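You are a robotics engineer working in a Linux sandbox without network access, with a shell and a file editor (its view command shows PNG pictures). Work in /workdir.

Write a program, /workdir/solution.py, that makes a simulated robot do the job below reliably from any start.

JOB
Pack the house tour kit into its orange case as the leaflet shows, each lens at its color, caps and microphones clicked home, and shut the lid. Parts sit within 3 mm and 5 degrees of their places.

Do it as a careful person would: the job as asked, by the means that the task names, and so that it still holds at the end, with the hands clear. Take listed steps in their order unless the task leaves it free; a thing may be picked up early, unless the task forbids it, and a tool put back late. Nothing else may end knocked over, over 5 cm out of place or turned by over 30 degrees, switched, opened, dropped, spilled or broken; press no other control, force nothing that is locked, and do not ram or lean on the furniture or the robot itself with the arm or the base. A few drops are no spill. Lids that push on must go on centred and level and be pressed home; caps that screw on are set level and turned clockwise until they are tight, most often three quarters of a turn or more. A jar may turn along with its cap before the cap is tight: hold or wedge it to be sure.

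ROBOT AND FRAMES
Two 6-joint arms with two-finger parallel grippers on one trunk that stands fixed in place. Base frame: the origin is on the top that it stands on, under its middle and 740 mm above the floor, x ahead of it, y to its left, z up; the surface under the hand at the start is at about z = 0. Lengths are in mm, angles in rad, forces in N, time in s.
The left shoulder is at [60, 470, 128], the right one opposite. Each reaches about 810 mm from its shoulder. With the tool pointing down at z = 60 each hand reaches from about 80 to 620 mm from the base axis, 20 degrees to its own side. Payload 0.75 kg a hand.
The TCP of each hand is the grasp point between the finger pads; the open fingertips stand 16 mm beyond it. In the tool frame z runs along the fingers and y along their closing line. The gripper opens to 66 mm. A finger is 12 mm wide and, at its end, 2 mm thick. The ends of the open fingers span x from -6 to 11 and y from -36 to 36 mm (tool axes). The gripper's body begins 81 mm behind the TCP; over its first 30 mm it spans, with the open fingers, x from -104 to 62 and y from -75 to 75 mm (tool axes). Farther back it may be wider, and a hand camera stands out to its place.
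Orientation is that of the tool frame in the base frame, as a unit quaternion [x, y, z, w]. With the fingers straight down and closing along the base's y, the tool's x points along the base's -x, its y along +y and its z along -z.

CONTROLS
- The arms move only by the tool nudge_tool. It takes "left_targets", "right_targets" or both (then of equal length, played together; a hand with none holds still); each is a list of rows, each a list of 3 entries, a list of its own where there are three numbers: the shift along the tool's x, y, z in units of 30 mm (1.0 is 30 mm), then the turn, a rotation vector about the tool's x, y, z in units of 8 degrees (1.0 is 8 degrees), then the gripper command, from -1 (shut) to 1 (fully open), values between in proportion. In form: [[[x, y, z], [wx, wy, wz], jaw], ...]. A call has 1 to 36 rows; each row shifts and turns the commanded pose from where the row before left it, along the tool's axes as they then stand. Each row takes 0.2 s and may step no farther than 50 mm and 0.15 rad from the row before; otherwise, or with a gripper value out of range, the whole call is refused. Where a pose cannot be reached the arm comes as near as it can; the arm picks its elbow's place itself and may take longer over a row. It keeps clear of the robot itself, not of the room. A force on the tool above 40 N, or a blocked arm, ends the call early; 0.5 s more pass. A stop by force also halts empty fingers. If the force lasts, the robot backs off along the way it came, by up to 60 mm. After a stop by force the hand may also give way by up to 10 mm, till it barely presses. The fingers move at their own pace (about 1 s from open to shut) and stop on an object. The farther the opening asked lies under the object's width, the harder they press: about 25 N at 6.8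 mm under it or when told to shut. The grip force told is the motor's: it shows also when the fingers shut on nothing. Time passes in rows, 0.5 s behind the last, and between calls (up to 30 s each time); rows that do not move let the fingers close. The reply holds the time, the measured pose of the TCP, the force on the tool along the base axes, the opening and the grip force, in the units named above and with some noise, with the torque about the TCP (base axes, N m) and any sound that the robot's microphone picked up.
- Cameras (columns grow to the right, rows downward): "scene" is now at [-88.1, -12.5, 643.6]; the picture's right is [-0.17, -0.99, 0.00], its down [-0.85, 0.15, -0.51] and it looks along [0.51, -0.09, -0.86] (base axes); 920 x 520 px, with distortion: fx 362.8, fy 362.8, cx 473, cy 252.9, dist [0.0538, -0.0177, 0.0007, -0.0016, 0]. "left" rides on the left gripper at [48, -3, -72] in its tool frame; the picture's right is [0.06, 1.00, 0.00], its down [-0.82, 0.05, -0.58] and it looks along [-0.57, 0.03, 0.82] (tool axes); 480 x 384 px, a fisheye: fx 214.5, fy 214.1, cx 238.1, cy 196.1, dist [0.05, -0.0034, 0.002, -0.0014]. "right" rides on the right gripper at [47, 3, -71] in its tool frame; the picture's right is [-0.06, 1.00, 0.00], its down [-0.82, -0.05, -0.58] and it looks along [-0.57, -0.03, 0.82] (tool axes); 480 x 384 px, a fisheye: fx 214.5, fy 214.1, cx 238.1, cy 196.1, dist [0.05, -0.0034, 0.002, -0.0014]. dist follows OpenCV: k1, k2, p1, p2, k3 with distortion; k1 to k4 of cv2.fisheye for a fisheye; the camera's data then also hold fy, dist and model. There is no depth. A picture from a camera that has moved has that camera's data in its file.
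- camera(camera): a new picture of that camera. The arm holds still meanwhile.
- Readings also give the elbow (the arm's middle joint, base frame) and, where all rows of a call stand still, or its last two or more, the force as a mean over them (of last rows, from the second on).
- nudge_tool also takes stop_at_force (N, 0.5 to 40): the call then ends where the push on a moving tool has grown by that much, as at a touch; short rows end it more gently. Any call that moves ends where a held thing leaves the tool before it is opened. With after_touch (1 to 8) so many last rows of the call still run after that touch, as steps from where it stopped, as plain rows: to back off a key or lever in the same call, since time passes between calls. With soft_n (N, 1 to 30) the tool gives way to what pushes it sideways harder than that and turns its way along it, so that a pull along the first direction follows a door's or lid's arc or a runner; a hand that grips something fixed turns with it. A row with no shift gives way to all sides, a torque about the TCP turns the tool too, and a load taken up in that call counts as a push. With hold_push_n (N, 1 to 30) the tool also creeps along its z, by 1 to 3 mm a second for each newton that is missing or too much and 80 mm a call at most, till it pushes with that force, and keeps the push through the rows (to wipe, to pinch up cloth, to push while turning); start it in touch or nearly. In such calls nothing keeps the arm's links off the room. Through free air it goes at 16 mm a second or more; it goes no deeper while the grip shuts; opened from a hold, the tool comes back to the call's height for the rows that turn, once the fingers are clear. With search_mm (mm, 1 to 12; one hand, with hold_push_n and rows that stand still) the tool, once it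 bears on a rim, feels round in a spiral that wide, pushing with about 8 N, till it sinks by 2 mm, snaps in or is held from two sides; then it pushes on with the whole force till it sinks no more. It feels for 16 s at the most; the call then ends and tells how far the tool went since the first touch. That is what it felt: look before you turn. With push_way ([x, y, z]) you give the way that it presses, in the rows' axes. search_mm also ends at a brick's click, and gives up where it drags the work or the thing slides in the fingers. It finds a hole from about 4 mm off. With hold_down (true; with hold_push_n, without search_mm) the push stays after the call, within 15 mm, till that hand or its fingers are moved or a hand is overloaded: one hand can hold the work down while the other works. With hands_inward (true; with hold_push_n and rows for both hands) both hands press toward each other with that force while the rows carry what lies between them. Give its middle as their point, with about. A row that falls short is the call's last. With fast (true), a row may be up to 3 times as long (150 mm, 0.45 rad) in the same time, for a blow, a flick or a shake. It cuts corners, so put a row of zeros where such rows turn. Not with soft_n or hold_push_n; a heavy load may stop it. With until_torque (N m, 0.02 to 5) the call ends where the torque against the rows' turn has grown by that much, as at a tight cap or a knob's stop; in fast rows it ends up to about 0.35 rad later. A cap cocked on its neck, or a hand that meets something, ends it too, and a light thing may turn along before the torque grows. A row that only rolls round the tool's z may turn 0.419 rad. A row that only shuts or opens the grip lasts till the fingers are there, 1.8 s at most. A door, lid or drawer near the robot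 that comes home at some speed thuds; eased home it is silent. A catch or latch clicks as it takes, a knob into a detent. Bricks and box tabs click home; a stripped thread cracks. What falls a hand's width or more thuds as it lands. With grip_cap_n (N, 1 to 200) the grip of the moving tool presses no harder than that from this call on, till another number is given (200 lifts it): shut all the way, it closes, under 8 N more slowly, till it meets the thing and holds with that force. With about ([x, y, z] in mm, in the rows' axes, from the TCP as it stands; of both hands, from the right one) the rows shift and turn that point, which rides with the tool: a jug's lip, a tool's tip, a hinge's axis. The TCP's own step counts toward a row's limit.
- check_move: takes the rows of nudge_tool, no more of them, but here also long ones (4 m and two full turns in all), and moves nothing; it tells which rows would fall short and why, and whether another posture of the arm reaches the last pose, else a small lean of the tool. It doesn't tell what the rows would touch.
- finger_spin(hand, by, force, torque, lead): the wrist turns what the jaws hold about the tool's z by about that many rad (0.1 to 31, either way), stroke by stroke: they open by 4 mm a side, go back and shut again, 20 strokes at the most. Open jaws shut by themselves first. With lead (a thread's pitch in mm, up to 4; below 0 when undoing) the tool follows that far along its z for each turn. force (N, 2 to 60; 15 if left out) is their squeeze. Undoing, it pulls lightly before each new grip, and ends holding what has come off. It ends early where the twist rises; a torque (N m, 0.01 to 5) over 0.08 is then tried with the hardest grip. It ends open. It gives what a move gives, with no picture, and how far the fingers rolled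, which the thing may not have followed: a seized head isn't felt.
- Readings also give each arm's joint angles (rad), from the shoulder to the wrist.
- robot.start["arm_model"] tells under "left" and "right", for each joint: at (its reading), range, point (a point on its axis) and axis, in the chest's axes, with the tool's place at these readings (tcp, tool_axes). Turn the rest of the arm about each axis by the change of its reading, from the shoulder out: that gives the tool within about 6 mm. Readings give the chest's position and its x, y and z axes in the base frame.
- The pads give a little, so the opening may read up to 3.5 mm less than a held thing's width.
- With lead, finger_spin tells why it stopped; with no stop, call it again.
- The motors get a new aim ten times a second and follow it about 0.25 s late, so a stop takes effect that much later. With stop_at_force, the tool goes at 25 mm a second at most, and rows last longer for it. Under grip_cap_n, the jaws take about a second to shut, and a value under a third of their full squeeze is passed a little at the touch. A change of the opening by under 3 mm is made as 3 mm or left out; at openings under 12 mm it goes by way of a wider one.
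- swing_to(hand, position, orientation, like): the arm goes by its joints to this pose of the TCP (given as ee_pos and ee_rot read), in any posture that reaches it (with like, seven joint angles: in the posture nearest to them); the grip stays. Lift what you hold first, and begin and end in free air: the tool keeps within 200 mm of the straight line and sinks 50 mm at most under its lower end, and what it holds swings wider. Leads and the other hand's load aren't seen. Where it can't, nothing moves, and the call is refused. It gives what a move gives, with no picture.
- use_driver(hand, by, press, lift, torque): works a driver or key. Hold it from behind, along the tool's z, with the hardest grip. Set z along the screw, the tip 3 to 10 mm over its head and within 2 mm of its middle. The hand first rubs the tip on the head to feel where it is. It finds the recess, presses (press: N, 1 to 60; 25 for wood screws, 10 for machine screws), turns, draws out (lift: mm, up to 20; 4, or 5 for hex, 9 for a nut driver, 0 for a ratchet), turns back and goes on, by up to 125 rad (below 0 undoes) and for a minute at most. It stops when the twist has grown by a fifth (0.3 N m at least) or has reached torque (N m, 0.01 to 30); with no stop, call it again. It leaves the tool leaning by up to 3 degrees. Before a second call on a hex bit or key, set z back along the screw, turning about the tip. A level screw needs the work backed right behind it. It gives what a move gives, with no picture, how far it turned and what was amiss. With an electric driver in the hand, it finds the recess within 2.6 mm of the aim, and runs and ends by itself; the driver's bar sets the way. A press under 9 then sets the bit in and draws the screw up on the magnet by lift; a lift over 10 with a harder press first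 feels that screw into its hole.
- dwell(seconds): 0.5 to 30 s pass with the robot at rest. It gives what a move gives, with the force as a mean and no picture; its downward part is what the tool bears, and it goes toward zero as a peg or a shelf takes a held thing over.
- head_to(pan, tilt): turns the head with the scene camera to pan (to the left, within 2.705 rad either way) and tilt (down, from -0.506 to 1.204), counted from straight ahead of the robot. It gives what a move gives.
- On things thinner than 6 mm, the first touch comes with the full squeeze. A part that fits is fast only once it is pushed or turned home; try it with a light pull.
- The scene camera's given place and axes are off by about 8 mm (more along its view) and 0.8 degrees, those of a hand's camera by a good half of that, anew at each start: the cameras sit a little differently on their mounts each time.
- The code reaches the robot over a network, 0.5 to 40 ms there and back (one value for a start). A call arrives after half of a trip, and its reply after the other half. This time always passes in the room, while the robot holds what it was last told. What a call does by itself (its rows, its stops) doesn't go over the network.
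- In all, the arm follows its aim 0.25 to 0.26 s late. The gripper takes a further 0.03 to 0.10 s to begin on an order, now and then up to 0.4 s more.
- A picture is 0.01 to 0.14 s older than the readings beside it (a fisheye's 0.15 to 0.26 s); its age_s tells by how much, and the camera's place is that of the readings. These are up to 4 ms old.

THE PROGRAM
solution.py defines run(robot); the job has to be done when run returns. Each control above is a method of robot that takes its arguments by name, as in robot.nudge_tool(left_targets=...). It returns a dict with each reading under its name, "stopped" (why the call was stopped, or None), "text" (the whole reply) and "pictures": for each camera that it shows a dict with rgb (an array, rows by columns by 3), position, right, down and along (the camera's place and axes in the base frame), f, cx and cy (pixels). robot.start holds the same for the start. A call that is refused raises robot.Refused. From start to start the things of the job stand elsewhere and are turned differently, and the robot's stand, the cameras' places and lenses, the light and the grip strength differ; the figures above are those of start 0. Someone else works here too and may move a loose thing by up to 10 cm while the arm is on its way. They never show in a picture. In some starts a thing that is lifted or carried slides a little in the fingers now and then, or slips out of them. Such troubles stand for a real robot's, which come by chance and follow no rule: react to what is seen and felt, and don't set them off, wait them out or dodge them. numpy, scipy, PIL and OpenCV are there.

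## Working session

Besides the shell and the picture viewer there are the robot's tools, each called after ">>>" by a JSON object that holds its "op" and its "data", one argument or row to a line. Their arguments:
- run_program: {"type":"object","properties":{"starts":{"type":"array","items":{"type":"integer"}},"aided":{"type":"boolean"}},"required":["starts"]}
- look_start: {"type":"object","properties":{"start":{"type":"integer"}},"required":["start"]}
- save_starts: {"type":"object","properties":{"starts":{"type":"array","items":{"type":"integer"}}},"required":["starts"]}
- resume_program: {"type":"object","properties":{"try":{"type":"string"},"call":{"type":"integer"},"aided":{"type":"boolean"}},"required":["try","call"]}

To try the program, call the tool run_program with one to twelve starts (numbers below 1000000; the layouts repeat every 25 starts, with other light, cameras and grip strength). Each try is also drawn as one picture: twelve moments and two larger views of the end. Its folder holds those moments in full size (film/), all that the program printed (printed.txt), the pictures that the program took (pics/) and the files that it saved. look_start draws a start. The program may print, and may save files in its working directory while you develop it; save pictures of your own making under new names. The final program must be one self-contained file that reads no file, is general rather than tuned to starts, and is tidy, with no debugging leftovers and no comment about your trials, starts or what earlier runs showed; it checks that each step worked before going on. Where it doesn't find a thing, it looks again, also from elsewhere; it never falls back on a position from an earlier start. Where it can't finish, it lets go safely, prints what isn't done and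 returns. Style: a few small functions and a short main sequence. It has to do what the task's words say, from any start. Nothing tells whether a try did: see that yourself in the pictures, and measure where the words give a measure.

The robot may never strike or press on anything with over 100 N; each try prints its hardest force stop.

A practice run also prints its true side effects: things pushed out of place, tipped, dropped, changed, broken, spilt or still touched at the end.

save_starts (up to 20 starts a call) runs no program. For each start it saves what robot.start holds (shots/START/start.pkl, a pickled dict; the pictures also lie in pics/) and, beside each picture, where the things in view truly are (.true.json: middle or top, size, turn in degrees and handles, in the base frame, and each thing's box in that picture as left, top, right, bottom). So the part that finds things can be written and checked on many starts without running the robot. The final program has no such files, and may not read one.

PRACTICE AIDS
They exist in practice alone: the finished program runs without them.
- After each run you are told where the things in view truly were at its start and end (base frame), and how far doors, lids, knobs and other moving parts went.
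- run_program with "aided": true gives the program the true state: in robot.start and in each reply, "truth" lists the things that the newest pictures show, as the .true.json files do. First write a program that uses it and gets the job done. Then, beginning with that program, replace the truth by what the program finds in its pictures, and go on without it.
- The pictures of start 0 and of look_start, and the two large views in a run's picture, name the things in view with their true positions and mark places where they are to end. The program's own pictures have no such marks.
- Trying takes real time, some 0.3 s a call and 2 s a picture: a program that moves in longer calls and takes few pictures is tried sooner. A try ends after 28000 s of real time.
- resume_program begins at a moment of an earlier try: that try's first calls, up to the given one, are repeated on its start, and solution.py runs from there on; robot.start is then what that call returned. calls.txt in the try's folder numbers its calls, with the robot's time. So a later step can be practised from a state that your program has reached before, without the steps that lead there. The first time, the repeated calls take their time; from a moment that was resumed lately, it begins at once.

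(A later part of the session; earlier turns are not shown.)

```bash
cd /workdir; cat src/80_handling* src/85_lid* src/90_main* dev/hooks.py dev/log.sh build.py dev/all.py dev/lib.py dev/ed.py
```

```text
# ---------------------------------------------------------------- handling the parts

AT_PINCH = shift(*PINCH)
# Where a part is offered to its place, try by try, in mm along the case's axes.
OFFERS = [(0, 0), (0, 0), (1.3, 0), (-1.3, 0), (0, 1.3), (0, -1.3), (1.6, 1.6), (-1.6, -1.6), (1.6, -1.6), (-1.6, 1.6)]


def examine(bench, arm, part):
    """Fix the pose of a loose part by a picture from just above it."""
    picture, others = arm.look(), bench.bodies([part])
    turning = not part.kind.stands_round(part.pose)
    quality, pose = Colours(picture, others).refine(part.shape, part.pose, 20, 1.0, 7.5 * turning)
    pose, share = fit_edges(picture, part.shape, pose, shift(*apply(pose, part.kind.centre[None])[0]),
                            (3, 3, 0.3, 0.003, 0.003, 0.05 * turning), others)
    moved, part.pose = corner_shift(part.shape, pose, part.pose), pose
    say('examine', round(quality, 2), round(share, 2), round(moved, 1), true_err(part))  #DBG
    if quality < 0.6 or share < 0.4 or moved > 12:
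        raise Setback(f"the {part.name} is not where it was seen")


def see_hold(arm, picture):
    """Correct the pose of the part in the hand by a picture of that hand's camera."""
    shape, pinch, last = arm.held.shape, arm.tool @ AT_PINCH, arm.tool @ arm.hold
    if arm.opening < arm.held_width - 4:
        raise Setback(f"the {arm.held.name} has slipped out")
    slipping = (5, 0.3, 5, 0.005, 0.2, 0.01)
    pose, share = fit_edges(picture, shape, last, pinch, slipping, reaches=(4, 3, 2, 2))
    if share < 0.65:
        steps = np.arange(-14, 15, 1.5)
        guess = search_edges(picture, shape, last, pinch, grid(steps, [0], steps, [0], np.arange(-36, 37, 4) * DEG, [0]))
        other = fit_edges(picture, shape, guess, pinch, slipping, reaches=(4, 3, 2, 2))
        pose, share = other if other[1] > share + 0.08 else (pose, share)
    kept, kept_share = fit_edges(picture, shape, arm.tool @ arm.grasp, pinch, (1.0, 0.2, 0.5, 0.002, 0.004, 0.002),
                                 guess=pose, reaches=(3, 2, 2))
    if corner_shift(shape, pose, kept) > 1.8 and share > kept_share + 0.03:
        say('slipped', round(share, 2), round(kept_share, 2), untwist(inverse(pinch) @ pose @ inverse(arm.grasp) @ AT_PINCH) * (1, 1, 1, 57, 57, 57))  #DBG
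        arm.grasp, kept = inverse(arm.tool) @ pose, pose
    arm.hold = inverse(arm.tool) @ kept
    say('  hold', round(share, 2), round(kept_share, 2), untwist(inverse(pinch) @ kept @ inverse(arm.grasp) @ AT_PINCH) * (1, 1, 1, 57, 57, 57))  #DBG


def see_case(bench, arm, picture):
    """Correct the case's pose by a picture of a hand's camera."""
    blockers = [bench.lid, *bench.packed] + ([Body("held", arm.held.shape, arm.tool @ arm.hold)] if arm.held else [])
    known = bench.case.pose
    level = shift(*origin(known)[:2]) @ turn(Z, np.arctan2(known[Y, X], known[X, X]))
    pivot, best = shift(*origin(arm.tool)[:2], FOAM), Match(0, known)
    for reach in (0, 12, 36):
        steps = np.linspace(-reach, reach, 2 * reach // 3 + 1)
        twists = grid(steps, steps, [0], [0], [0], np.linspace(-reach, reach, reach // 6 * 2 + 1) * DEG / 3)
        guess = search_edges(picture, FOAM_TOP, known, pivot, twists, blockers)
        pose, share = fit_edges(picture, FOAM_TOP, level, pivot, (30, 30, 3, 0.005, 0.005, 0.2), blockers, guess)
        say('  case', reach, round(share, 2), origin(pose) - origin(known))  #DBG
        best = best_of([best, Match(share, pose)])
        if best.quality > 0.72:
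            break
    if best.quality < 0.5:
        raise Setback("the case is not where it was seen")
    bench.case.pose = best.pose


def take(bench, move):
    """Pick a part up with the planned grip."""
    arm, part = move.arm, move.part
    arm.grip(move.width + SPREAD)
    bench.travel(arm, arm.joints_for(shift(z=HOVER) @ part.pose @ move.grip))
    part.checked = False
    examine(bench, arm, part)
    goal = part.pose @ move.grip
    above = min(apply(part.pose, part.shape.corners)[:, Z].max() + 7 - (goal @ AT_PINCH)[Z, 3], HOVER - 15)
    arm.home_in(shift(z=above) @ goal, PINCH, 1.2)
    arm.sink(arm.tool[Z, 3] - goal[Z, 3], 7, 4.5)
    off = untwist(inverse(arm.tool @ AT_PINCH) @ goal @ AT_PINCH)
    width = arm.grip(0) if length(off[:3]) < 5 else 0
    say('grip', move.width, width, off * (1, 1, 1, 57, 57, 57))  #DBG
    if not -5 < width - move.width < 2:
        let_go(arm, move.width + SPREAD)
        raise Setback(f"the grip missed the {part.name}")
    bench.loose.remove(part)
    arm.held, arm.held_width = part, width
    arm.hold = arm.grasp = AT_PINCH @ twist(off * (1, 0, 1, 0, 1, 0)) @ inverse(move.grip @ AT_PINCH)
    arm.slide(shift(z=HOVER) @ arm.tool)
    see_hold(arm, arm.look())


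def let_go(arm, opening):
    """Open the fingers and lift the hand."""
    arm.held = None
    arm.grip(opening)
    arm.slide(shift(z=HOVER) @ arm.tool)


def put_down(bench, arm, target):
    """Set the part in the hand on the table."""
    part = arm.held
    bench.travel(arm, arm.joints_for(shift(z=HOVER) @ target @ inverse(arm.hold)))
    see_hold(arm, arm.look())
    arm.home_in(shift(z=6) @ target @ inverse(arm.hold), origin(arm.hold), 3.0)
    arm.sink(14, 3.5, 1.5)
    say('put down', (arm.tool @ arm.hold)[:3, 3] - origin(target))  #DBG
    part.pose, part.checked = target, True
    bench.loose.append(part)
    let_go(arm, arm.held_width + SPREAD + 3)


def set_aside(bench, arm):
    """Put the part in the hand down wherever the hand can."""
    part = arm.held
    stops, unsteadiness = table_stops(bench, part)
    if part.kind.round:
        stops, unsteadiness = (stops[:, None] @ part.kind.spins).reshape(-1, 4, 4), np.repeat(unsteadiness, 24)
    costs = unsteadiness + tool_costs(bench, arm, stops @ inverse(arm.hold), arm.opening + SPREAD, (4, HOVER))
    if np.isinf(costs.min()):
        raise Setback(f"there is nowhere to put the {part.name}")
    put_down(bench, arm, stops[costs.argmin()])
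    part.checked = False


def line_up(bench, arm, place):
    """Look at the part in the hand and at the case; gives how far over the rim the foot's highest corner is."""
    picture = arm.look()
    see_hold(arm, picture)
    see_case(bench, arm, picture)
    foot = arm.held.shape.corners[arm.held.shape.corners[:, Z] < 0.1]
    return apply(inverse(bench.case.pose) @ arm.tool @ arm.hold, foot)[:, Z].max() - place.rim


def insert(bench, arm, place, seat):
    """Put the part in the hand into its place; tells whether it went all the way home."""
    def over_rim(height, x=0.0, y=0.0):
        return bench.case.pose @ shift(x, y, place.depth + height) @ seat @ inverse(arm.hold)

    def below(goal):
        return arm.tool[Z, 3] - goal[Z, 3]

    bench.travel(arm, arm.joints_for(over_rim(30)), 20)
    line_up(bench, arm, place)
    for offer in OFFERS:
        if tool_costs(bench, arm, over_rim(0)[None], arm.opening, (0, 18))[0] == np.inf:
            break
        arm.slide(over_rim(18, *offer))
        line_up(bench, arm, place)
        arm.home_in(over_rim(3.5, *offer), origin(arm.hold), 0.6)
        say('OFFER', offer, rel(bench.case.pose, arm.tool @ arm.hold, seat) - (0, 0, place.depth, 0, 0, 0), true_rel(arm, seat))  #DBG
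        arm.heard = ""
        arm.sink(below(over_rim(-5)), 6, 2.0)
        if arm.snapped or line_up(bench, arm, place) < -2:
            say('IN', rel(bench.case.pose, arm.tool @ arm.hold, seat) - (0, 0, place.depth, 0, 0, 0), true_rel(arm, seat))  #DBG
            if not arm.snapped:
                arm.sink(below(over_rim(-place.depth)) + (6 if place.clicks else 1), 16 if place.clicks else 9)
            left, snapped = below(over_rim(-place.depth)), arm.snapped
            say('BOTTOM', round(left, 1), snapped)  #DBG
            if snapped or left < max(place.depth - 7, 4):
                let_go(arm, arm.held_width + SPREAD)
                return snapped if place.clicks else left < 3
        say('MISSED', rel(bench.case.pose, arm.tool @ arm.hold, seat) - (0, 0, place.depth, 0, 0, 0), true_rel(arm, seat))  #DBG
        arm.slide(shift(z=-below(over_rim(18))) @ arm.tool)
    raise Setback(f"the {place.kind.name} does not go in")


def press_home(bench, place):
    """Push a part down with the shut fingertips; tells whether it is home."""
    top = bench.case.pose @ seat_of(place, place.kind.size[Z]) @ shift(z=1.5)
    tools = shift(*origin(top)) @ leaning_hands((0, 10, 20, 30, 40)) @ inverse(AT_PINCH)
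    costs = np.array([tool_costs(bench, arm, tools, 0, (8, HOVER)) for arm in bench.arms])
    if np.isinf(costs.min()):
        raise Setback(f"no hand can press the {place.kind.name} home")
    which, best = np.unravel_index(costs.argmin(), costs.shape)
    arm, goal = bench.arms[which], inverse(bench.case.pose) @ tools[best]
    bench.travel(arm, arm.joints_for(shift(z=HOVER) @ bench.case.pose @ goal), 20)
    see_case(bench, arm, arm.look())
    arm.grip(0)
    goal = bench.case.pose @ goal
    arm.home_in(shift(z=place.depth + 3) @ goal, PINCH, 1.2)
    arm.heard = ""
    arm.sink(place.depth + 14, 30 if place.clicks else 8, 1.5)
    left, snapped = arm.tool[Z, 3] - goal[Z, 3], arm.snapped
    say('PRESSED', round(left, 1), snapped)  #DBG
    arm.slide(shift(z=HOVER) @ arm.tool)
    return snapped or left < 2.5


def sits_in(bench, arm, place):
    """Whether a picture of a hand's camera shows a part in a place."""
    picture, seat = arm.look(), bench.case.pose @ seat_of(place)
    pose, share = fit_edges(picture, place.kind.shape, seat, seat, (1, 1, 2, 0.01, 0.01, 0.01),
                            [bench.case, bench.lid, *bench.packed], reaches=(4, 3, 2))
    say('SITS', round(share, 2), origin(inverse(seat) @ pose), true_rel(arm, seat_of(place), Part(place.kind, 1, seat)))  #DBG
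    return share > 0.4
# ---------------------------------------------------------------- the lid

TAB = shift(0, -197, 20)                # in the lid's frame; the fingers pinch it from both ends
TAB_PIVOT = shift(3.5, 0, 11)           # the point of the tool frame that stays on the tab


def lid_sweep(bench, angles):
    """The arm and its tool's poses that best carry the tab through the lid's angles, its lean changing evenly."""
    leans = np.arange(-75, 76, 7.5) * DEG
    first, last, spin = grid(leans, leans, np.array([90, -90]) * DEG).T
    tabs = origin(lid_pose(bench.case.pose, angles) @ TAB)
    hands = bench.case.pose @ turn(X, np.linspace(first, last, len(angles))) @ turn(Z, spin) @ DOWN
    hands[..., :3, 3] = tabs[:, None]
    tools, costs, resting = hands @ inverse(TAB_PIVOT), np.zeros((2, len(spin))), bench.lid_angle
    for i, bench.lid_angle in enumerate(angles):
        for arm, cost in zip(bench.arms, costs):
            heights = (0, 30) if i in (0, len(angles) - 1) else (0,)
            free = np.isfinite(cost)
            cost[free] = np.maximum(cost[free], tool_costs(bench, arm, tools[i, free], 62, heights))
    bench.lid_angle = resting
    costs += 2 * abs(last - first + angles[-1] - angles[0])
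    if np.isinf(costs.min()):
        raise Setback("no hand can swing the lid")
    which, best = np.unravel_index(costs.argmin(), costs.shape)
    say('sweep', which, costs.min(), first[best] / DEG, last[best] / DEG)  #DBG
    return bench.arms[which], tools[:, best]


def shut_lid(bench):
    """Pinch the lid's tab, ease the lid down and press it shut."""
    angles = np.linspace(bench.lid_angle, 3 * DEG, 22)
    arm, tools = lid_sweep(bench, angles)
    arm.grip(OPEN)
    bench.travel(arm, arm.joints_for(shift(z=30) @ tools[0]))
    lid = bench.lid.pose
    seen, share = fit_edges(arm.look(), LID, lid, lid @ TAB, (4, 4, 4, 0.01, 0.01, 0.01), reaches=(8, 6, 4, 3, 2))
    off = (origin(seen @ TAB) - origin(lid @ TAB)) * (share > 0.5)
    say('lid', share, off)  #DBG
    tools = shift(*np.outer(off, angles / angles[0])) @ tools
    arm.home_in(shift(z=10) @ tools[0], origin(TAB_PIVOT), 1.5)
    arm.sink(arm.tool[Z, 3] - tools[0, Z, 3], 6)
    width = arm.grip(0)
    say('tab', width)  #DBG
    arm.look()  #DBG
    if not 44 < width < 53:
        let_go(arm, OPEN)
        raise Setback("the grip missed the lid's tab")
    for stretch in np.array_split(tools[1:], 3):
        arm.follow(arm_joints(arm.sign, stretch), 10.0, rest=1)
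        say('lid', origin(arm.tool) - origin(stretch[-1]), arm.opening, extra(arm.heard[-600:]))  #DBG
        arm.look()  #DBG
    bench.lid_angle, arm.heard = 0.0, ""
    arm.sink(22, 14, 2.0)
    say('lid end', origin(inverse(bench.case.pose) @ arm.tool @ TAB_PIVOT), arm.opening)  #DBG
    let_go(arm, OPEN)
# ---------------------------------------------------------------- the job

def recover(bench):
    """After a setback: bring the hands into free air, and put down what they hold."""
    for arm in bench.arms:
        if effort(arm.joints, PARKED) > 90:
            arm.follow([arm.joints - (0, 0.03, 0.03, 0, 0, 0)])
            arm.reset_aim()
        if arm.held and arm.grip(0) < arm.held_width - 4:
            arm.held = None
        if arm.held:
            survey(bench, None)
            set_aside(bench, arm)


def persist(bench, step, *arguments, tries=6):
    """Do a step, again after each setback; tells whether it got done."""
    for attempt in range(tries):
        try:
            if attempt:
                recover(bench)
            step(bench, *arguments)
            return True
        except (Setback, bench.robot.Refused) as setback:
            print(f"Setback: {setback}")
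    return False


def pack(bench, place):
    """Bring a part to its place, changing the grip or the hand on the table where that is needed."""
    for _ in range(5):
        move = next_move(bench, find(bench, place.kind), place)
        say('MOVE', place.kind.name, move.arm.side, move.width, 'packs' if move.packs else 'via', round(lean_of(move.part.pose @ move.grip) / DEG), bench.robot.t)  #DBG
        take(bench, move)
        if move.packs:
            break
        put_down(bench, move.arm, move.target)
    else:
        raise Setback(f"the {place.kind.name} was only moved about")
    home = insert(bench, move.arm, place, move.target)
    if not sits_in(bench, move.arm, place):
        raise Setback(f"the {place.kind.name} does not sit in its place")
    bench.filled.append(place)
    if not home and not any(press_home(bench, place) for _ in range(2)):
        print(f"The {place.kind.name} could not be pressed home.")


def run(robot):
    bench = Bench(robot)
    if not persist(bench, get_ready, tries=3):
        return print("Nothing is packed: the case could not be made out.")
    for place in PLACES:
        try:
            if not persist(bench, pack, place):
                print(f"Not done: a {place.kind.name} is not packed.")
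        except Missing as missing:
            print(f"Not done: {missing}.")
    persist(bench, shut_lid, tries=3)
    for arm in bench.arms:
        bench.park(arm)

# ---------------------------------------------------------------- dev hooks
import pickle, time, traceback, sys
np.set_printoptions(precision=2, suppress=True, linewidth=200)
LOG = []
class Tap:
    def __init__(s, robot):
        s.r = robot; s.start = robot.start; s.Refused = robot.Refused; s.n = 0; s.truth = robot.start.get('truth'); s.t = 0; s.last = None
    def __getattr__(s, name):
        f = getattr(s.r, name)
        def call(**k):
            t0 = time.time(); d = f(**k); s.n += 1; s.last = d
            if d.get('truth'): s.truth = d['truth']
            if name == 'camera' and k['camera'] == 'scene':
                shot = d['pictures']['scene']; LOG.append(dict(kind='scene', n=s.n, png=cv2.imencode('.png', np.asarray(shot['rgb']))[1], shot={k: v for k, v in shot.items() if k != 'rgb'}, truth=d.get('truth')))
            if s.n % 100 == 0: dump()
            s.t = d.get('t', s.t)
            LOG.append(dict(kind='call', n=s.n, name=name, real=time.time() - t0, args={a: (len(b) if 'targets' in a else b) for a, b in k.items()}, reply={a: b for a, b in d.items() if a != 'pictures'}))
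            return d
        return call
_look = Arm.look
def look(arm):
    p = _look(arm); shot = arm.robot.last['pictures'][arm.side]; p.n = arm.robot.n
    LOG.append(dict(kind='pic', n=p.n, png=cv2.imencode('.png', np.asarray(shot['rgb']))[1], side=arm.side, shot={k: v for k, v in shot.items() if k != 'rgb'}, pose=p.pose, tool=arm.tool, readings=arm.readings, offsets=arm.offsets, mount=arm.mount, opening=arm.opening, tag=sys._getframe(1).f_code.co_name, held=arm.held and arm.held.name, hold=arm.hold, grasp=arm.grasp, state=state(), truth=arm.robot.last.get('truth')))
    return p
Arm.look = look
BENCH = []
_init = Bench.__init__
def _binit(b, robot): _init(b, robot); BENCH[:] = [b]
Bench.__init__ = _binit
def state():
    b = BENCH[0]; return dict(case=b.case.pose, leaflet=b.leaflet.pose, wall=b.wall.pose, lid=b.lid_angle, loose=[(p.name, p.quality, p.pose, p.checked) for p in b.loose], filled=[PLACES.index(p) for p in b.filled], scene=b.scene_camera)
def dump(): pickle.dump(LOG, open('log.pkl', 'wb'))
def truth_pose(t):
    return shift(*t['centre'][:2]) @ turn(Z, t['yaw'] * DEG)
TKINDS = {'blue lens': BLUE_LENS, 'green lens': GREEN_LENS, 'red lens': RED_LENS, 'microphone charger': CHARGER, 'camera battery': BATTERY, 'video light': LIGHT, 'tour camera': CAMERA, 'folded tripod': TRIPOD, 'lens cap': CAP, 'clip microphone': MIC}
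def part_pose(t):
    T = truth_pose(t); k = TKINDS[t['name']]; c = {'folded tripod': (14.5, 0, 0), 'tour camera': (0, -4.5, 0)}.get(t['name'], (0, 0, 0))
    if t['tilt'] > 45: return T @ turn(Z, 180 * DEG) @ k.rests[1]
    return T @ shift(-c[0], -c[1], t['foot_top_z'][0])
def from_truth(bench, things):
    bench.leaflet.pose = shift(400, 330) @ turn(Z, -90 * DEG); bench.doubt[:] = 0
    for i, t in enumerate(things):
        if t['name'] == 'orange kit case': bench.case.pose = truth_pose(t)
        elif t['name'] == 'leaflet': bench.leaflet.pose = truth_pose(t) @ shift(0, -96)
        elif t['name'] in TKINDS: bench.loose.append(Part(TKINDS[t['name']], 1, part_pose(t)))
def say(*a):
    line = f'[{CUR[0].n if CUR else 0}] ' + ' '.join(str(np.round(x, 1) if isinstance(x, np.ndarray) else round(float(x), 2) if isinstance(x, (float, np.floating)) else x) for x in a)
    if CUR: open('say.txt', 'a').write(line + '\n')
    elif VERBOSE: print(line)
def true_err(part):
    T = [t for t in (CUR[0].truth if CUR and CUR[0].truth else []) if t['name'] in TKINDS]
    if not T: return ''
    t = min(T, key=lambda t: length(np.array(t['centre']) - part.centre)); d = part.centre - t['centre']; m = 360 / len(part.kind.spins); D = part.pose @ inverse(part_pose(t))
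    return f"E{'' if TKINDS[t['name']] is part.kind else '!' + t['name']} {d[0]:.0f} {d[1]:.0f} {d[2]:.0f} y{0 if part.kind.round else (np.arctan2(D[1, 0], D[0, 0]) / DEG + m / 2) % m - m / 2:.0f}" + (' TILT' if D[2, 2] < .9 else '')
CUR = []; VERBOSE = 0
def rel(case_pose, pose, seat):
    D = inverse(case_pose) @ pose; return np.r_[origin(D) - origin(seat), untwist(D @ inverse(seat))[3:] / DEG]
def true_rel(arm, seat, part=None):
    part = part or arm.held; T = arm.robot.last.get('truth') or []; c = [t for t in T if t['name'] == 'orange kit case']; ps = [t for t in T if TKINDS.get(t['name']) is part.kind]
    if not c or not ps: return 'T?'
    C = truth_pose(c[0]); t = min(ps, key=lambda t: length(apply(inverse(C), np.array([t['centre']]))[0] - origin(seat) - (0, 0, 20)))
    d = apply(inverse(C), np.array([t['centre']]))[0] - apply(seat, part.kind.centre[None])[0]; m = 360 / len(part.kind.spins)
    return f"T {d[0]:.1f} {d[1]:.1f} z{t['foot_top_z'][0] - seat[2, 3]:.1f} yaw {0 if part.kind.round else (t['yaw'] - c[0]['yaw'] + m / 2) % m - m / 2:.0f} tilt {t['tilt']}"
def extra(text): return ' | '.join(l for l in text.split('\n') if not l.startswith(('t:', 'left_', 'right_', 'chest', 'head', 'left joints', 'right joints')))
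_send = Arm.send
def send(arm, rows, **o):
    aim = arm.aim.copy(); r = _send(arm, rows, **o); LOG.append(dict(kind='aim', n=arm.robot.n, side=arm.side, aim=aim, q=arm.readings.copy(), off=arm.offsets)); return r
Arm.send = send
_run = run
def run(robot):
    global print
    robot = Tap(robot); CUR.append(robot); t0 = time.time(); real = print
    def print(*a, **k): say('PRINT', *a); real(*a, **k)
    try: _run(robot)
    except Exception: say(traceback.format_exc()); real(traceback.format_exc()[-400:])
    real(robot.n, 'calls', round(robot.t), 's', round(time.time() - t0), 'real', round(time.process_time()), 'cpu'); dump()
#!/bin/bash
# log.sh RUN FROM TO [level]  : level 0 = main lines, 2 = all
f=$(ls -d /workdir/runs/$1*|head -1)/say.txt
awk -v a=$2 -v b=$3 -v l=${4:-0} '{n=substr($1,2)+0; if(n>=a&&n<=b){ s=$0; sub(/^\[[0-9]+\] /,"",s); match(s,/^ */); if(RLENGTH<=l){gsub(/ +/," ");gsub(/\[ /,"[");gsub(/\. /," ");gsub(/\.\]/,"]"); print substr($0,1,230)}}}' $f
import sys,glob
s='\n\n'.join(open(f).read() for f in sorted(glob.glob('/workdir/src/*.py')))
if len(sys.argv)==1: s=''.join(l for l in s.splitlines(True) if '#DBG' not in l)
for f in sys.argv[1:]: s+='\n\n'+open('/workdir/dev/'+f+'.py').read()
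open('/workdir/solution.py','w').write(s); compile(s,'solution.py','exec'); print(len(s.splitlines()),'lines')
exec(open('/workdir/dev/lib.py').read()); exec(open('/workdir/dev/hooks.py').read())
LAY=pickle.load(open('/workdir/dev/layouts.pkl','rb'))
LF=pickle.load(open('/workdir/dev/leaflets.pkl','rb')) if os.path.exists('/workdir/dev/leaflets.pkl') else {}
class R: pass
def bench_of(n):
    r=R(); r.start=pickle.load(open(f'/workdir/shots/{n}/start.pkl','rb')); b=Bench(r); from_truth(b,list(LAY[n%25].values()))
    if n%25 in LF: b.wall.pose=shift(12)@LF[n%25][1]
    if n%25 in LF and not any(t['name']=='leaflet' for t in LAY[n%25].values()): b.leaflet.pose=LF[n%25][0]
    return b
COL=dict(table=(0,90,0),dark=(110,110,110),white=(255,255,255),yellow=(255,255,0),teal=(0,180,180),blue=(50,80,255),green=(80,255,80),red=(255,0,0),cyan=(255,0,255),orange=(255,128,0))
def cmap(c): 
    L=np.array([c.like[k] for k in COL]); return np.array(list(COL.values()))[L.argmax(0)]*L.max(0)[...,None]*(.4+.6*c.open[...,None])
def start_picture(n):
    b=bench_of(n); p=Picture(b.robot.start['pictures']['scene'])
    for a in b.arms:
        u,f,t=arm_frames(a.sign,a.joints)
        for T,B in ((u,np.vstack([UPPER_ARM,[(0,0,60,50),(0,0,120,50),(60,0,300,55)]])),(f,FOREARM),(t,HAND),(t@shift(y=33),FINGER),(t@shift(y=-33),FINGER*(1,-1,1,1))):
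            for c,r in zip(apply(T,B[:,:3]),B[:,3]):
                if dot(c-p.eye,p.pose[:3,2])>60: cv2.circle(p.blind,tuple(p.project(c).astype(int).tolist()),int((r+10)*p.focus[0]/dot(c-p.eye,p.pose[:3,2])*1.15),1,-1)
    return b,p
yaw=lambda T:np.arctan2(T[1,0],T[0,0])/DEG
wrap=lambda a,m=360:(a+m/2)%m-m/2
Arm.look=_look; Arm.send=_send
import pickle,glob,sys,time,json,os
exec(''.join(open(f).read()+'\n\n' for f in sorted(glob.glob('/workdir/src/*.py'))))
np.set_printoptions(precision=2,suppress=True,linewidth=200)
def overlay(pic,sets,s=2,crop=None,gamma=1,rot=True):
    im=cv2.resize((255*(np.clip(pic.rgb,0,255)/255)**gamma).astype(np.uint8),None,fx=s,fy=s,interpolation=cv2.INTER_CUBIC)
    for P,col in zip(sets,[(0,255,255),(255,0,255),(255,255,0),(255,0,0),(0,0,255)]*9):
        if len(P):
            for p in (pic.project(P)+.5)*s-.5:
                if abs(p).max()<1e4: cv2.circle(im,(int(p[0]*16),int(p[1]*16)),9,col,-1,cv2.LINE_AA,4)
    if crop is not None:
        c,r=crop; c=(pic.project(np.array(c,float))*s).astype(int); r=int(r*s); im=cv2.copyMakeBorder(im,2*r,2*r,2*r,2*r,0); c=np.clip(c,-r,np.array(im.shape[1::-1])-3*r); im=im[c[1]+r:c[1]+3*r,c[0]+r:c[0]+3*r]
    return im[::-1,::-1] if pic.fisheye and rot else im
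def show(ims,cols=3,out='/workdir/v/a.png'):
    h=max(i.shape[0] for i in ims); w=max(i.shape[1] for i in ims); W=np.zeros((h*((len(ims)+cols-1)//cols),w*cols,3),np.uint8)
    for k,i in enumerate(ims):
        if i.ndim==2: i=np.dstack([i]*3)
        W[k//cols*h:k//cols*h+i.shape[0],k%cols*w:k%cols*w+i.shape[1]]=np.clip(i,0,255)
    cv2.imwrite(out,W[...,::-1])
from PIL import Image
def load(run):
    run=glob.glob(f'/workdir/runs/{run}*')[0]; L=pickle.load(open(run+'/log.pkl','rb'))
    for l in L: l['run']=run
    return [l for l in L if l['kind']!='pic' or 'png' in l or os.path.exists(f"{run}/pics/{l['n']:03d}_{l['side']}.png")]
class _R:
    def camera(s,camera): return {'pictures':{camera:s.c}}
def arm_of(l):
    a=Arm.__new__(Arm); a.robot=_R(); a.side=l['side']; a.sign=1 if a.side=='right' else -1
    for k in ('readings','offsets','mount','opening'): setattr(a,k,l[k])
    a.robot.c=dict(l['shot'],rgb=cv2.imdecode(l['png'],1) if 'png' in l else np.array(Image.open(f"{l['run']}/pics/{l['n']:03d}_{l['side']}.png").convert('RGB'))); return a
def pic_of(l): return arm_of(l).look()
def sub(f,a,b,n=1):
    import glob
    f=glob.glob('/workdir/src/'+f+'*')[0] if '/' not in f else f
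    s=open(f).read(); assert s.count(a)>=1,(f,a); assert n==0 or s.count(a)==n,(f,a,s.count(a)); open(f,'w').write(s.replace(a,b))
def cut(f,a,b,new):
    import glob
    f=glob.glob('/workdir/src/'+f+'*')[0] if '/' not in f else f
    s=open(f).read(); i=s.index(a); j=len(s) if b is None else s.index(b,i+1); open(f,'w').write(s[:i]+new+s[j:])
```

```bash
cd /workdir; ls runs | tail -8; dev/log.sh 019_start18 0 2000 0 | grep -v '^\[[0-9]*\] \(left\|right\) 0\.' | cut -c1-200 | head -190
```

```text
014_start7
015_start32
016_start57
017_start7
018_start7
019_start18
019_start6
019_start7
[6] case 0.89 [348.3 -24.3 0 ]
[6] leaflet [508.2 384.6 0 ]
[35] leaflet [514.5 372.9 0 ]
[35] stock 0 [('tripod', 0.93, 'E 4 3 -0 y-0'), ('battery', 0.99, 'E 3 -1 0 y1'), ('charger', 0.92, 'E 3 -1 0 y-1'), ('battery', 0.98, 'E 4 0 0 y-5'), ('camera', 0.92, 'E 5 -2 0 y5'), ('red lens', 0.9
[38] stock 13 [('tripod', 0.87, 'E 1 4 -0 y-0')]
[38] inspected tripod 0.87 E 1 4 -0 y-0
[38] MOVE tripod left 27.6 packs 0 115.0
[41] examine 0.86 0.84 1.3 E 2 4 -1 y-0
[48] grip 27.6 27.4 [-0.6 -0.5 -0.8 0.2 0.1 0 ]
[59] OFFER (0, 0) [0.7 0.4 2.6 0.2 -0.2 0.1] T 2.9 -0.0 z19.0 yaw 0 tilt 0
[64] MISSED [0.7 0.8 0.5 0.3 -0.1 -0 ] T 1.9 -0.1 z14.0 yaw 0 tilt 0
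[74] OFFER (0, 0) [-1 -0.7 1.4 -0.1 0.2 -0.1] T 1.0 -1.2 z18.0 yaw 0 tilt 0
[79] MISSED [-0.1 0.7 1.2 0.2 0.1 -0.1] T 1.9 -0.1 z17.0 yaw 0 tilt 0
[85] OFFER (1.3, 0) [1.9 0.2 4.7 0.1 -0.1 -0.1] T 3.9 0.1 z21.0 yaw 0 tilt 0
[91] MISSED [2.4 1 -0.2 0.3 -0.2 -0.2] T 4.9 0.2 z15.0 yaw 0 tilt 1
[101] OFFER (-1.3, 0) [-2 -0.3 1.8 -0.1 0.1 -0.1] T -0.2 0.7 z18.0 yaw 0 tilt 0
[106] MISSED [-0.9 1.6 -0.8 0.4 -0.2 0.1] T 0.8 0.8 z15.0 yaw 0 tilt 1
[113] OFFER (0, 1.3) [-0.3 1.7 3.2 -0 -0 0.1] T 1.8 0.9 z19.0 yaw 0 tilt 0
[119] MISSED [-0.1 2 -0.2 0.1 -0 0 ] T 1.7 1.9 z16.0 yaw 0 tilt 0
[127] OFFER (0, -1.3) [0 -1.2 4.2 0.1 -0.1 -0.1] T 2.1 -2.1 z21.0 yaw 0 tilt 0
[133] MISSED [0.4 -0.5 0.2 0.3 0.3 -0.2] T 3.0 -1.0 z15.0 yaw 0 tilt 0
[143] OFFER (1.6, 1.6) [3.4 2.7 9.5 0.3 -0.3 -0.1] T 5.7 2.2 z25.0 yaw 0 tilt 1
[151] MISSED [3.1 2.9 -0.2 0.4 -0 -0.1] T 5.7 2.2 z16.0 yaw 0 tilt 0
[156] OFFER (-1.6, -1.6) [-1.2 -1.8 4 0.1 -0 -0.2] T 0.1 -2.3 z20.0 yaw 0 tilt 0
[162] MISSED [-0.6 -0.4 -0.5 0.4 0.1 -0.3] T 2.0 -1.1 z15.0 yaw 0 tilt 0
[171] OFFER (1.6, -1.6) [2.2 -1.2 5 0.2 -0 0.1] T 4.1 -1.9 z21.0 yaw 0 tilt 0
[176] slipped 0.78 0.75 [-0.1 0.2 -1 -0 2 0.4]
[176] MISSED [0.9 -1.4 1.1 0.1 1.8 -0.6] T 3.1 -2.0 z16.0 yaw 0 tilt 0
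[179] slipped 0.89 0.76 [-0.3 -0.3 1.7 0.1 -1.9 -0.3]
[186] OFFER (-1.6, 1.6) [-3.2 1 -1.1 -0.3 0.2 -0.1] T -1.2 0.6 z15.0 yaw 0 tilt 1
[189] MISSED [-3.1 1.2 -1.3 -0.2 0.4 0 ] T -1.2 0.6 z15.0 yaw 0 tilt 1
[190] PRINT Setback: the tripod does not go in
[195] stock 13 []
[206] put down [2.8 -0.8 -1.6]
[210] stock 13 [('tripod', 0.87, 'E 0 1 -0 y-0'), ('green lens', 0.78, 'E 2 2 0 y0')]
[210] inspected tripod 0.87 E -0 2 -0 y-0
[210] MOVE tripod left 27.6 packs 0 335.4
[213] examine 0.88 0.89 1.5 E 0 3 -1 y0
[220] grip 27.6 27.4 [-0 0.2 -0.3 -0.1 -0.3 0.1]
[228] OFFER (0, 0) [0 0.6 2.2 0.1 -0 -0.1] T 1.9 -0.1 z18.0 yaw 0 tilt 0
[233] IN [-0.2 0.8 -2.2 0.1 0 -0.1] T 1.9 -0.1 z13.0 yaw 0 tilt 0
[239] BOTTOM 2.9 False
[242] SITS 0.78 [-1.7 0.6 1.1] T 1.8 0.9 z0.0 yaw 0 tilt 0
[245] stock 13 [('camera', 0.93, 'E 2 -2 0 y-0')]
[245] inspected camera 0.94 E 2 -1 0 y-0
[245] MOVE camera right 58.0 packs 0 381.6
[248] examine 0.86 0.79 1.1 E 2 -1 -1 y0
[255] grip 58.0 57.5 [-1.4 1.2 -0.4 0.2 0.2 0.3]
[264] OFFER (0, 0) [-0.3 0.6 4.2 0.1 0.2 0.1] T -0.9 0.9 z31.0 yaw 0 tilt 0
[270] IN [-0 -0.2 -5.4 -0.1 0.1 0.2] T 0.2 -0.0 z22.0 yaw 0 tilt 0
[279] BOTTOM -1.3 False
[282] SITS 0.87 [0.2 0.6 -0.7] T 0.2 -0.0 z0.0 yaw 0 tilt 0
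[284] stock 12 [('tripod', 0.78, 'E!video light -17 -3 -7 y-2')]
[284] inspected tripod 0.78 E!video light -17 -3 -7 y-2
[286] stock 12 []
[288] search [540 -150 12] 21.0 True
[288] stock 12 []
[291] search [540 30 12] 21.0 True
[291] stock 12 []
[291] search [570 300 12] 21.0 False
[291] search [570 420 12] 18.0 False
[291] search [600 480 12] 15.0 False
[291] search [540 240 12] 13.3 False
[291] search [600 330 12] 12.0 False
[291] search [570 510 12] 9.0 False
[291] search [570 210 12] 8.3 False
[291] search [570 360 12] 8.0 False
[291] search [600 390 12] 6.0 False
[291] search [630 300 12] 6.0 False
[293] search [510 270 12] 5.8 True
[293] stock 12 []
[296] search [600 540 12] 4.0 True
[296] stock 12 [('charger', 0.7, 'E!green lens 108 6 -2 y-23')]
[299] search [180 -150 12] 3.6 True
[299] stock 13 []
[302] search [-60 30 12] 3.5 True
[302] stock 13 []
[304] search [570 150 12] 3.5 True
[304] stock 13 []
[304] search [540 450 12] 3.3 False
[307] search [450 -180 12] 3.2 True
[307] stock 13 []
[307] search [600 240 12] 3.0 False
[307] search [630 420 12] 3.0 False
[309] search [0 -300 12] 3.0 True
[309] stock 13 []
[312] search [0 300 12] 3.0 True
[312] stock 13 []
[315] search [-30 -90 12] 2.5 True
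[315] stock 12 [('red lens', 0.85, 'E 10 11 0 y0')]
[317] search [210 -510 12] 2.5 True
[317] stock 12 []
[320] search [210 510 12] 2.5 True
[320] stock 12 []
[322] stock 11 []
[324] stock 10 [('cap', 0.87, 'E 3 1 0 y0')]
[324] inspected cap 0.87 E 3 1 0 y0
[327] stock 10 [('microphone', 0.93, 'E 3 1 -0 y4')]
[327] inspected microphone 0.94 E 3 -0 -0 y1
[330] stock 10 [('cap', 0.92, 'E 2 2 0 y0')]
[330] inspected cap 0.92 E 2 0 0 y0
[332] stock 10 [('blue lens', 0.98, 'E 2 -1 0 y0'), ('green lens', 0.68, 'E 3 -1 0 y0')]
[332] inspected blue lens 0.99 E 2 -1 0 y0
[334] stock 11 [('green lens', 0.92, 'E 2 1 0 y0')]
[334] inspected green lens 0.96 E 1 1 0 y0
[337] stock 11 [('microphone', 0.93, 'E 1 -1 -0 y1')]
[337] inspected microphone 0.93 E 2 -0 -0 y1
[340] stock 11 [('cap', 0.9, 'E 2 -1 0 y0'), ('red lens', 0.75, 'E 2 -4 0 y0')]
[340] inspected cap 0.91 E 2 0 0 y0
[342] stock 12 [('red lens', 0.98, 'E 3 -2 0 y0')]
[342] inspected red lens 0.98 E 4 -1 0 y0
[344] stock 12 [('charger', 0.89, 'E 2 -1 0 y-1')]
[344] inspected charger 0.89 E 3 -2 0 y-1
[347] stock 12 [('battery', 0.98, 'E 3 0 0 y0')]
[347] inspected battery 0.98 E 3 0 0 y0
[349] stock 12 [('battery', 0.98, 'E 3 -1 0 y1')]
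[349] inspected battery 0.98 E 3 -0 0 y-1
[349] search [540 390 12] 2.2 False
[351] search [120 90 12] 2.1 True
[351] stock 13 []
[353] search [390 -390 12] 2.1 True
[353] stock 13 []
[356] search [420 450 12] 2.1 True
[356] stock 13 []
[359] search [-60 -540 12] 2.0 True
[359] stock 13 []
[362] search [-60 540 12] 2.0 True
[362] stock 12 [('green lens', 0.74, 'E -1 0 0 y0')]
[364] stock 12 [('green lens', 0.92, 'E 2 1 0 y0')]
[364] inspected green lens 0.96 E 1 1 0 y0
[366] search [330 240 12] 2.0 True
[366] stock 13 []
[369] search [570 -480 12] 2.0 True
[369] stock 13 []
[369] PRINT Not done: no light is to be found.
[369] MOVE battery right 13.0 packs 15 655.7
[372] examine 0.98 0.94 1.6 E 4 0 1 y1
[380] grip 13.0 12.0 [-0.8 -0.3 0.9 0.2 0 0 ]
[382] slipped 0.9 0.74 [-4.5 0 6.7 -0.1 -5.8 0.4]
[382] PRINT Setback: the right arm cannot reach
[387] stock 11 []
[389] slipped 1.0 0.52 [2.9 -0.1 -7.3 0.1 7.6 -0 ]
[395] put down [-0.1 -0.3 0.1]
[397] MOVE battery right 13.0 packs 15 701.0
[400] examine 0.98 1.0 0.9 E 2 1 0 y-0
[408] grip 13.0 12.0 [-0.5 0.6 0.1 0.1 0.2 -0.4]
[417] OFFER (0, 0) [0.4 0 4.5 0.2 0.1 0.2] T 0.3 -0.1 z29.0 yaw 0 tilt 0
[423] MISSED [-0.6 0.4 1.7 0.3 0.4 0.2] T -0.8 0.8 z27.0 yaw 0 tilt 0
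[427] OFFER (0, 0) [-0.2 -0.4 4 -0.1 0.1 0 ] T 0.3 -0.1 z30.0 yaw 0 tilt 0
[433] MISSED [-0.1 0 -1.8 -0 0.1 -0 ] T 0.3 -0.1 z23.0 yaw 0 tilt 0
[438] OFFER (1.3, 0) [1.1 0.4 4.2 0.1 0.1 -0.1] T 2.2 1.1 z29.0 yaw 0 tilt 0
[444] MISSED [0.4 0.8 -1 0.3 0.4 -0.1] T 1.2 1.0 z24.0 yaw 0 tilt 0
[451] OFFER (-1.3, 0) [-1.2 0.2 3.4 0.1 0 0.1] T -0.8 0.8 z28.0 yaw 0 tilt 0
[457] MISSED [-0.8 0.2 -1.4 0.2 0.1 0 ] T -0.8 0.8 z24.0 yaw 0 tilt 0
[466] OFFER (0, 1.3) [-0.2 1.2 2.1 -0.1 0 0 ] T 0.1 1.9 z27.0 yaw 0 tilt 0
[471] MISSED [-1 0.9 -1.1 -0.1 0.2 0.1] T -0.8 0.8 z23.0 yaw 0 tilt 0
[481] OFFER (0, -1.3) [-1.2 -0.8 10.3 0.1 0.4 0 ] T -0.7 -0.2 z31.0 yaw 0 tilt 2
[490] slipped 0.92 0.74 [-0.7 0.1 -0 -0.1 -4.2 -0 ]
[490] IN [-2.8 -0.6 -5.4 0 5 0.1] T -0.7 -0.2 z15.0 yaw 0 tilt 2
[499] BOTTOM 4.8 False
[502] SITS 0.9 [-0.2 -0.4 0.8] T -0.7 -0.2 z0.0 yaw 0 tilt 0
[533] PRESSED 1.0 False
[537] stock 10 [('battery', 0.98, 'E 3 -1 0 y0')]
[537] inspected battery 0.98 E 2 -1 0 y0
[537] MOVE battery right 13.0 packs 0 871.8
[540] examine 0.98 1.0 1.1 E 2 -0 0 y0
[548] grip 13.0 12.0 [0.6 0 0.5 -0 0.3 -0.3]
[560] OFFER (0, 0) [-0.3 -0.9 2.8 -0 -0.1 0.1] T -0.5 -0.8 z28.0 yaw 0 tilt 0
[565] MISSED [-0.3 -0.6 -1.9 -0.1 -0.2 0.1] T -0.5 -0.8 z22.0 yaw 0 tilt 1
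[572] OFFER (0, 0) [-0.3 -0.4 3.8 -0.2 -0.1 0.1] T -0.6 0.2 z29.0 yaw 0 tilt 1
[578] IN [0.1 -0.1 -3.6 -0.1 -0.5 0.3] T -0.6 0.2 z20.0 yaw 0 tilt 1
[587] BOTTOM 1.8 False
[590] SITS 1.0 [-0.4 0.2 2 ] T -0.6 0.2 z0.0 yaw 0 tilt 0
[590] MOVE blue lens left 34.0 packs 0 938.0
[594] examine 0.96 0.55 0.6 E 2 -1 -1 y0
[602] grip 34.0 32.8 [-0.2 0.5 -0.5 0.2 -0.1 0.5]
[603] PRINT Setback: the left arm was stopped: stopped in row 7 (left hand): the held thing left the tool; the commanded pose is now the measured one
[608] stock 9 [('blue lens', 0.9, 'E 3 1 0 y0')]
[610] stock 9 [('blue lens', 0.98, 'E 1 0 0 y0'), ('green lens', 0.67, 'E 2 -0 0 y0')]
[610] inspected blue lens 0.99 E 2 -0 0 y0
[610] MOVE blue lens left 34.0 packs 0 968.9
[613] examine 0.95 0.59 0.8 E 2 -1 -1 y0
[621] grip 34.0 32.6 [1.1 0.6 -0.7 0 -0.3 -0.2]
[632] OFFER (0, 0) [0.5 -0.6 3.6 -0.1 -0 -0.1] T -1.1 -1.4 z24.0 yaw 0 tilt 0
[638] IN [0.9 0.3 -4 -0.1 -0.3 0 ] T -1.2 -0.4 z15.0 yaw 0 tilt 0
[644] BOTTOM -0.7 False
[647] SITS 0.73 [0.9 1.1 -3.2] T -0.2 -0.4 z0.0 yaw 0 tilt 0
[649] stock 9 [('green lens', 0.94, 'E 1 1 0 y0')]
[649] inspected green lens 0.95 E 2 1 0 y0
[649] MOVE green lens left 34.0 packs 0 1017.6
```

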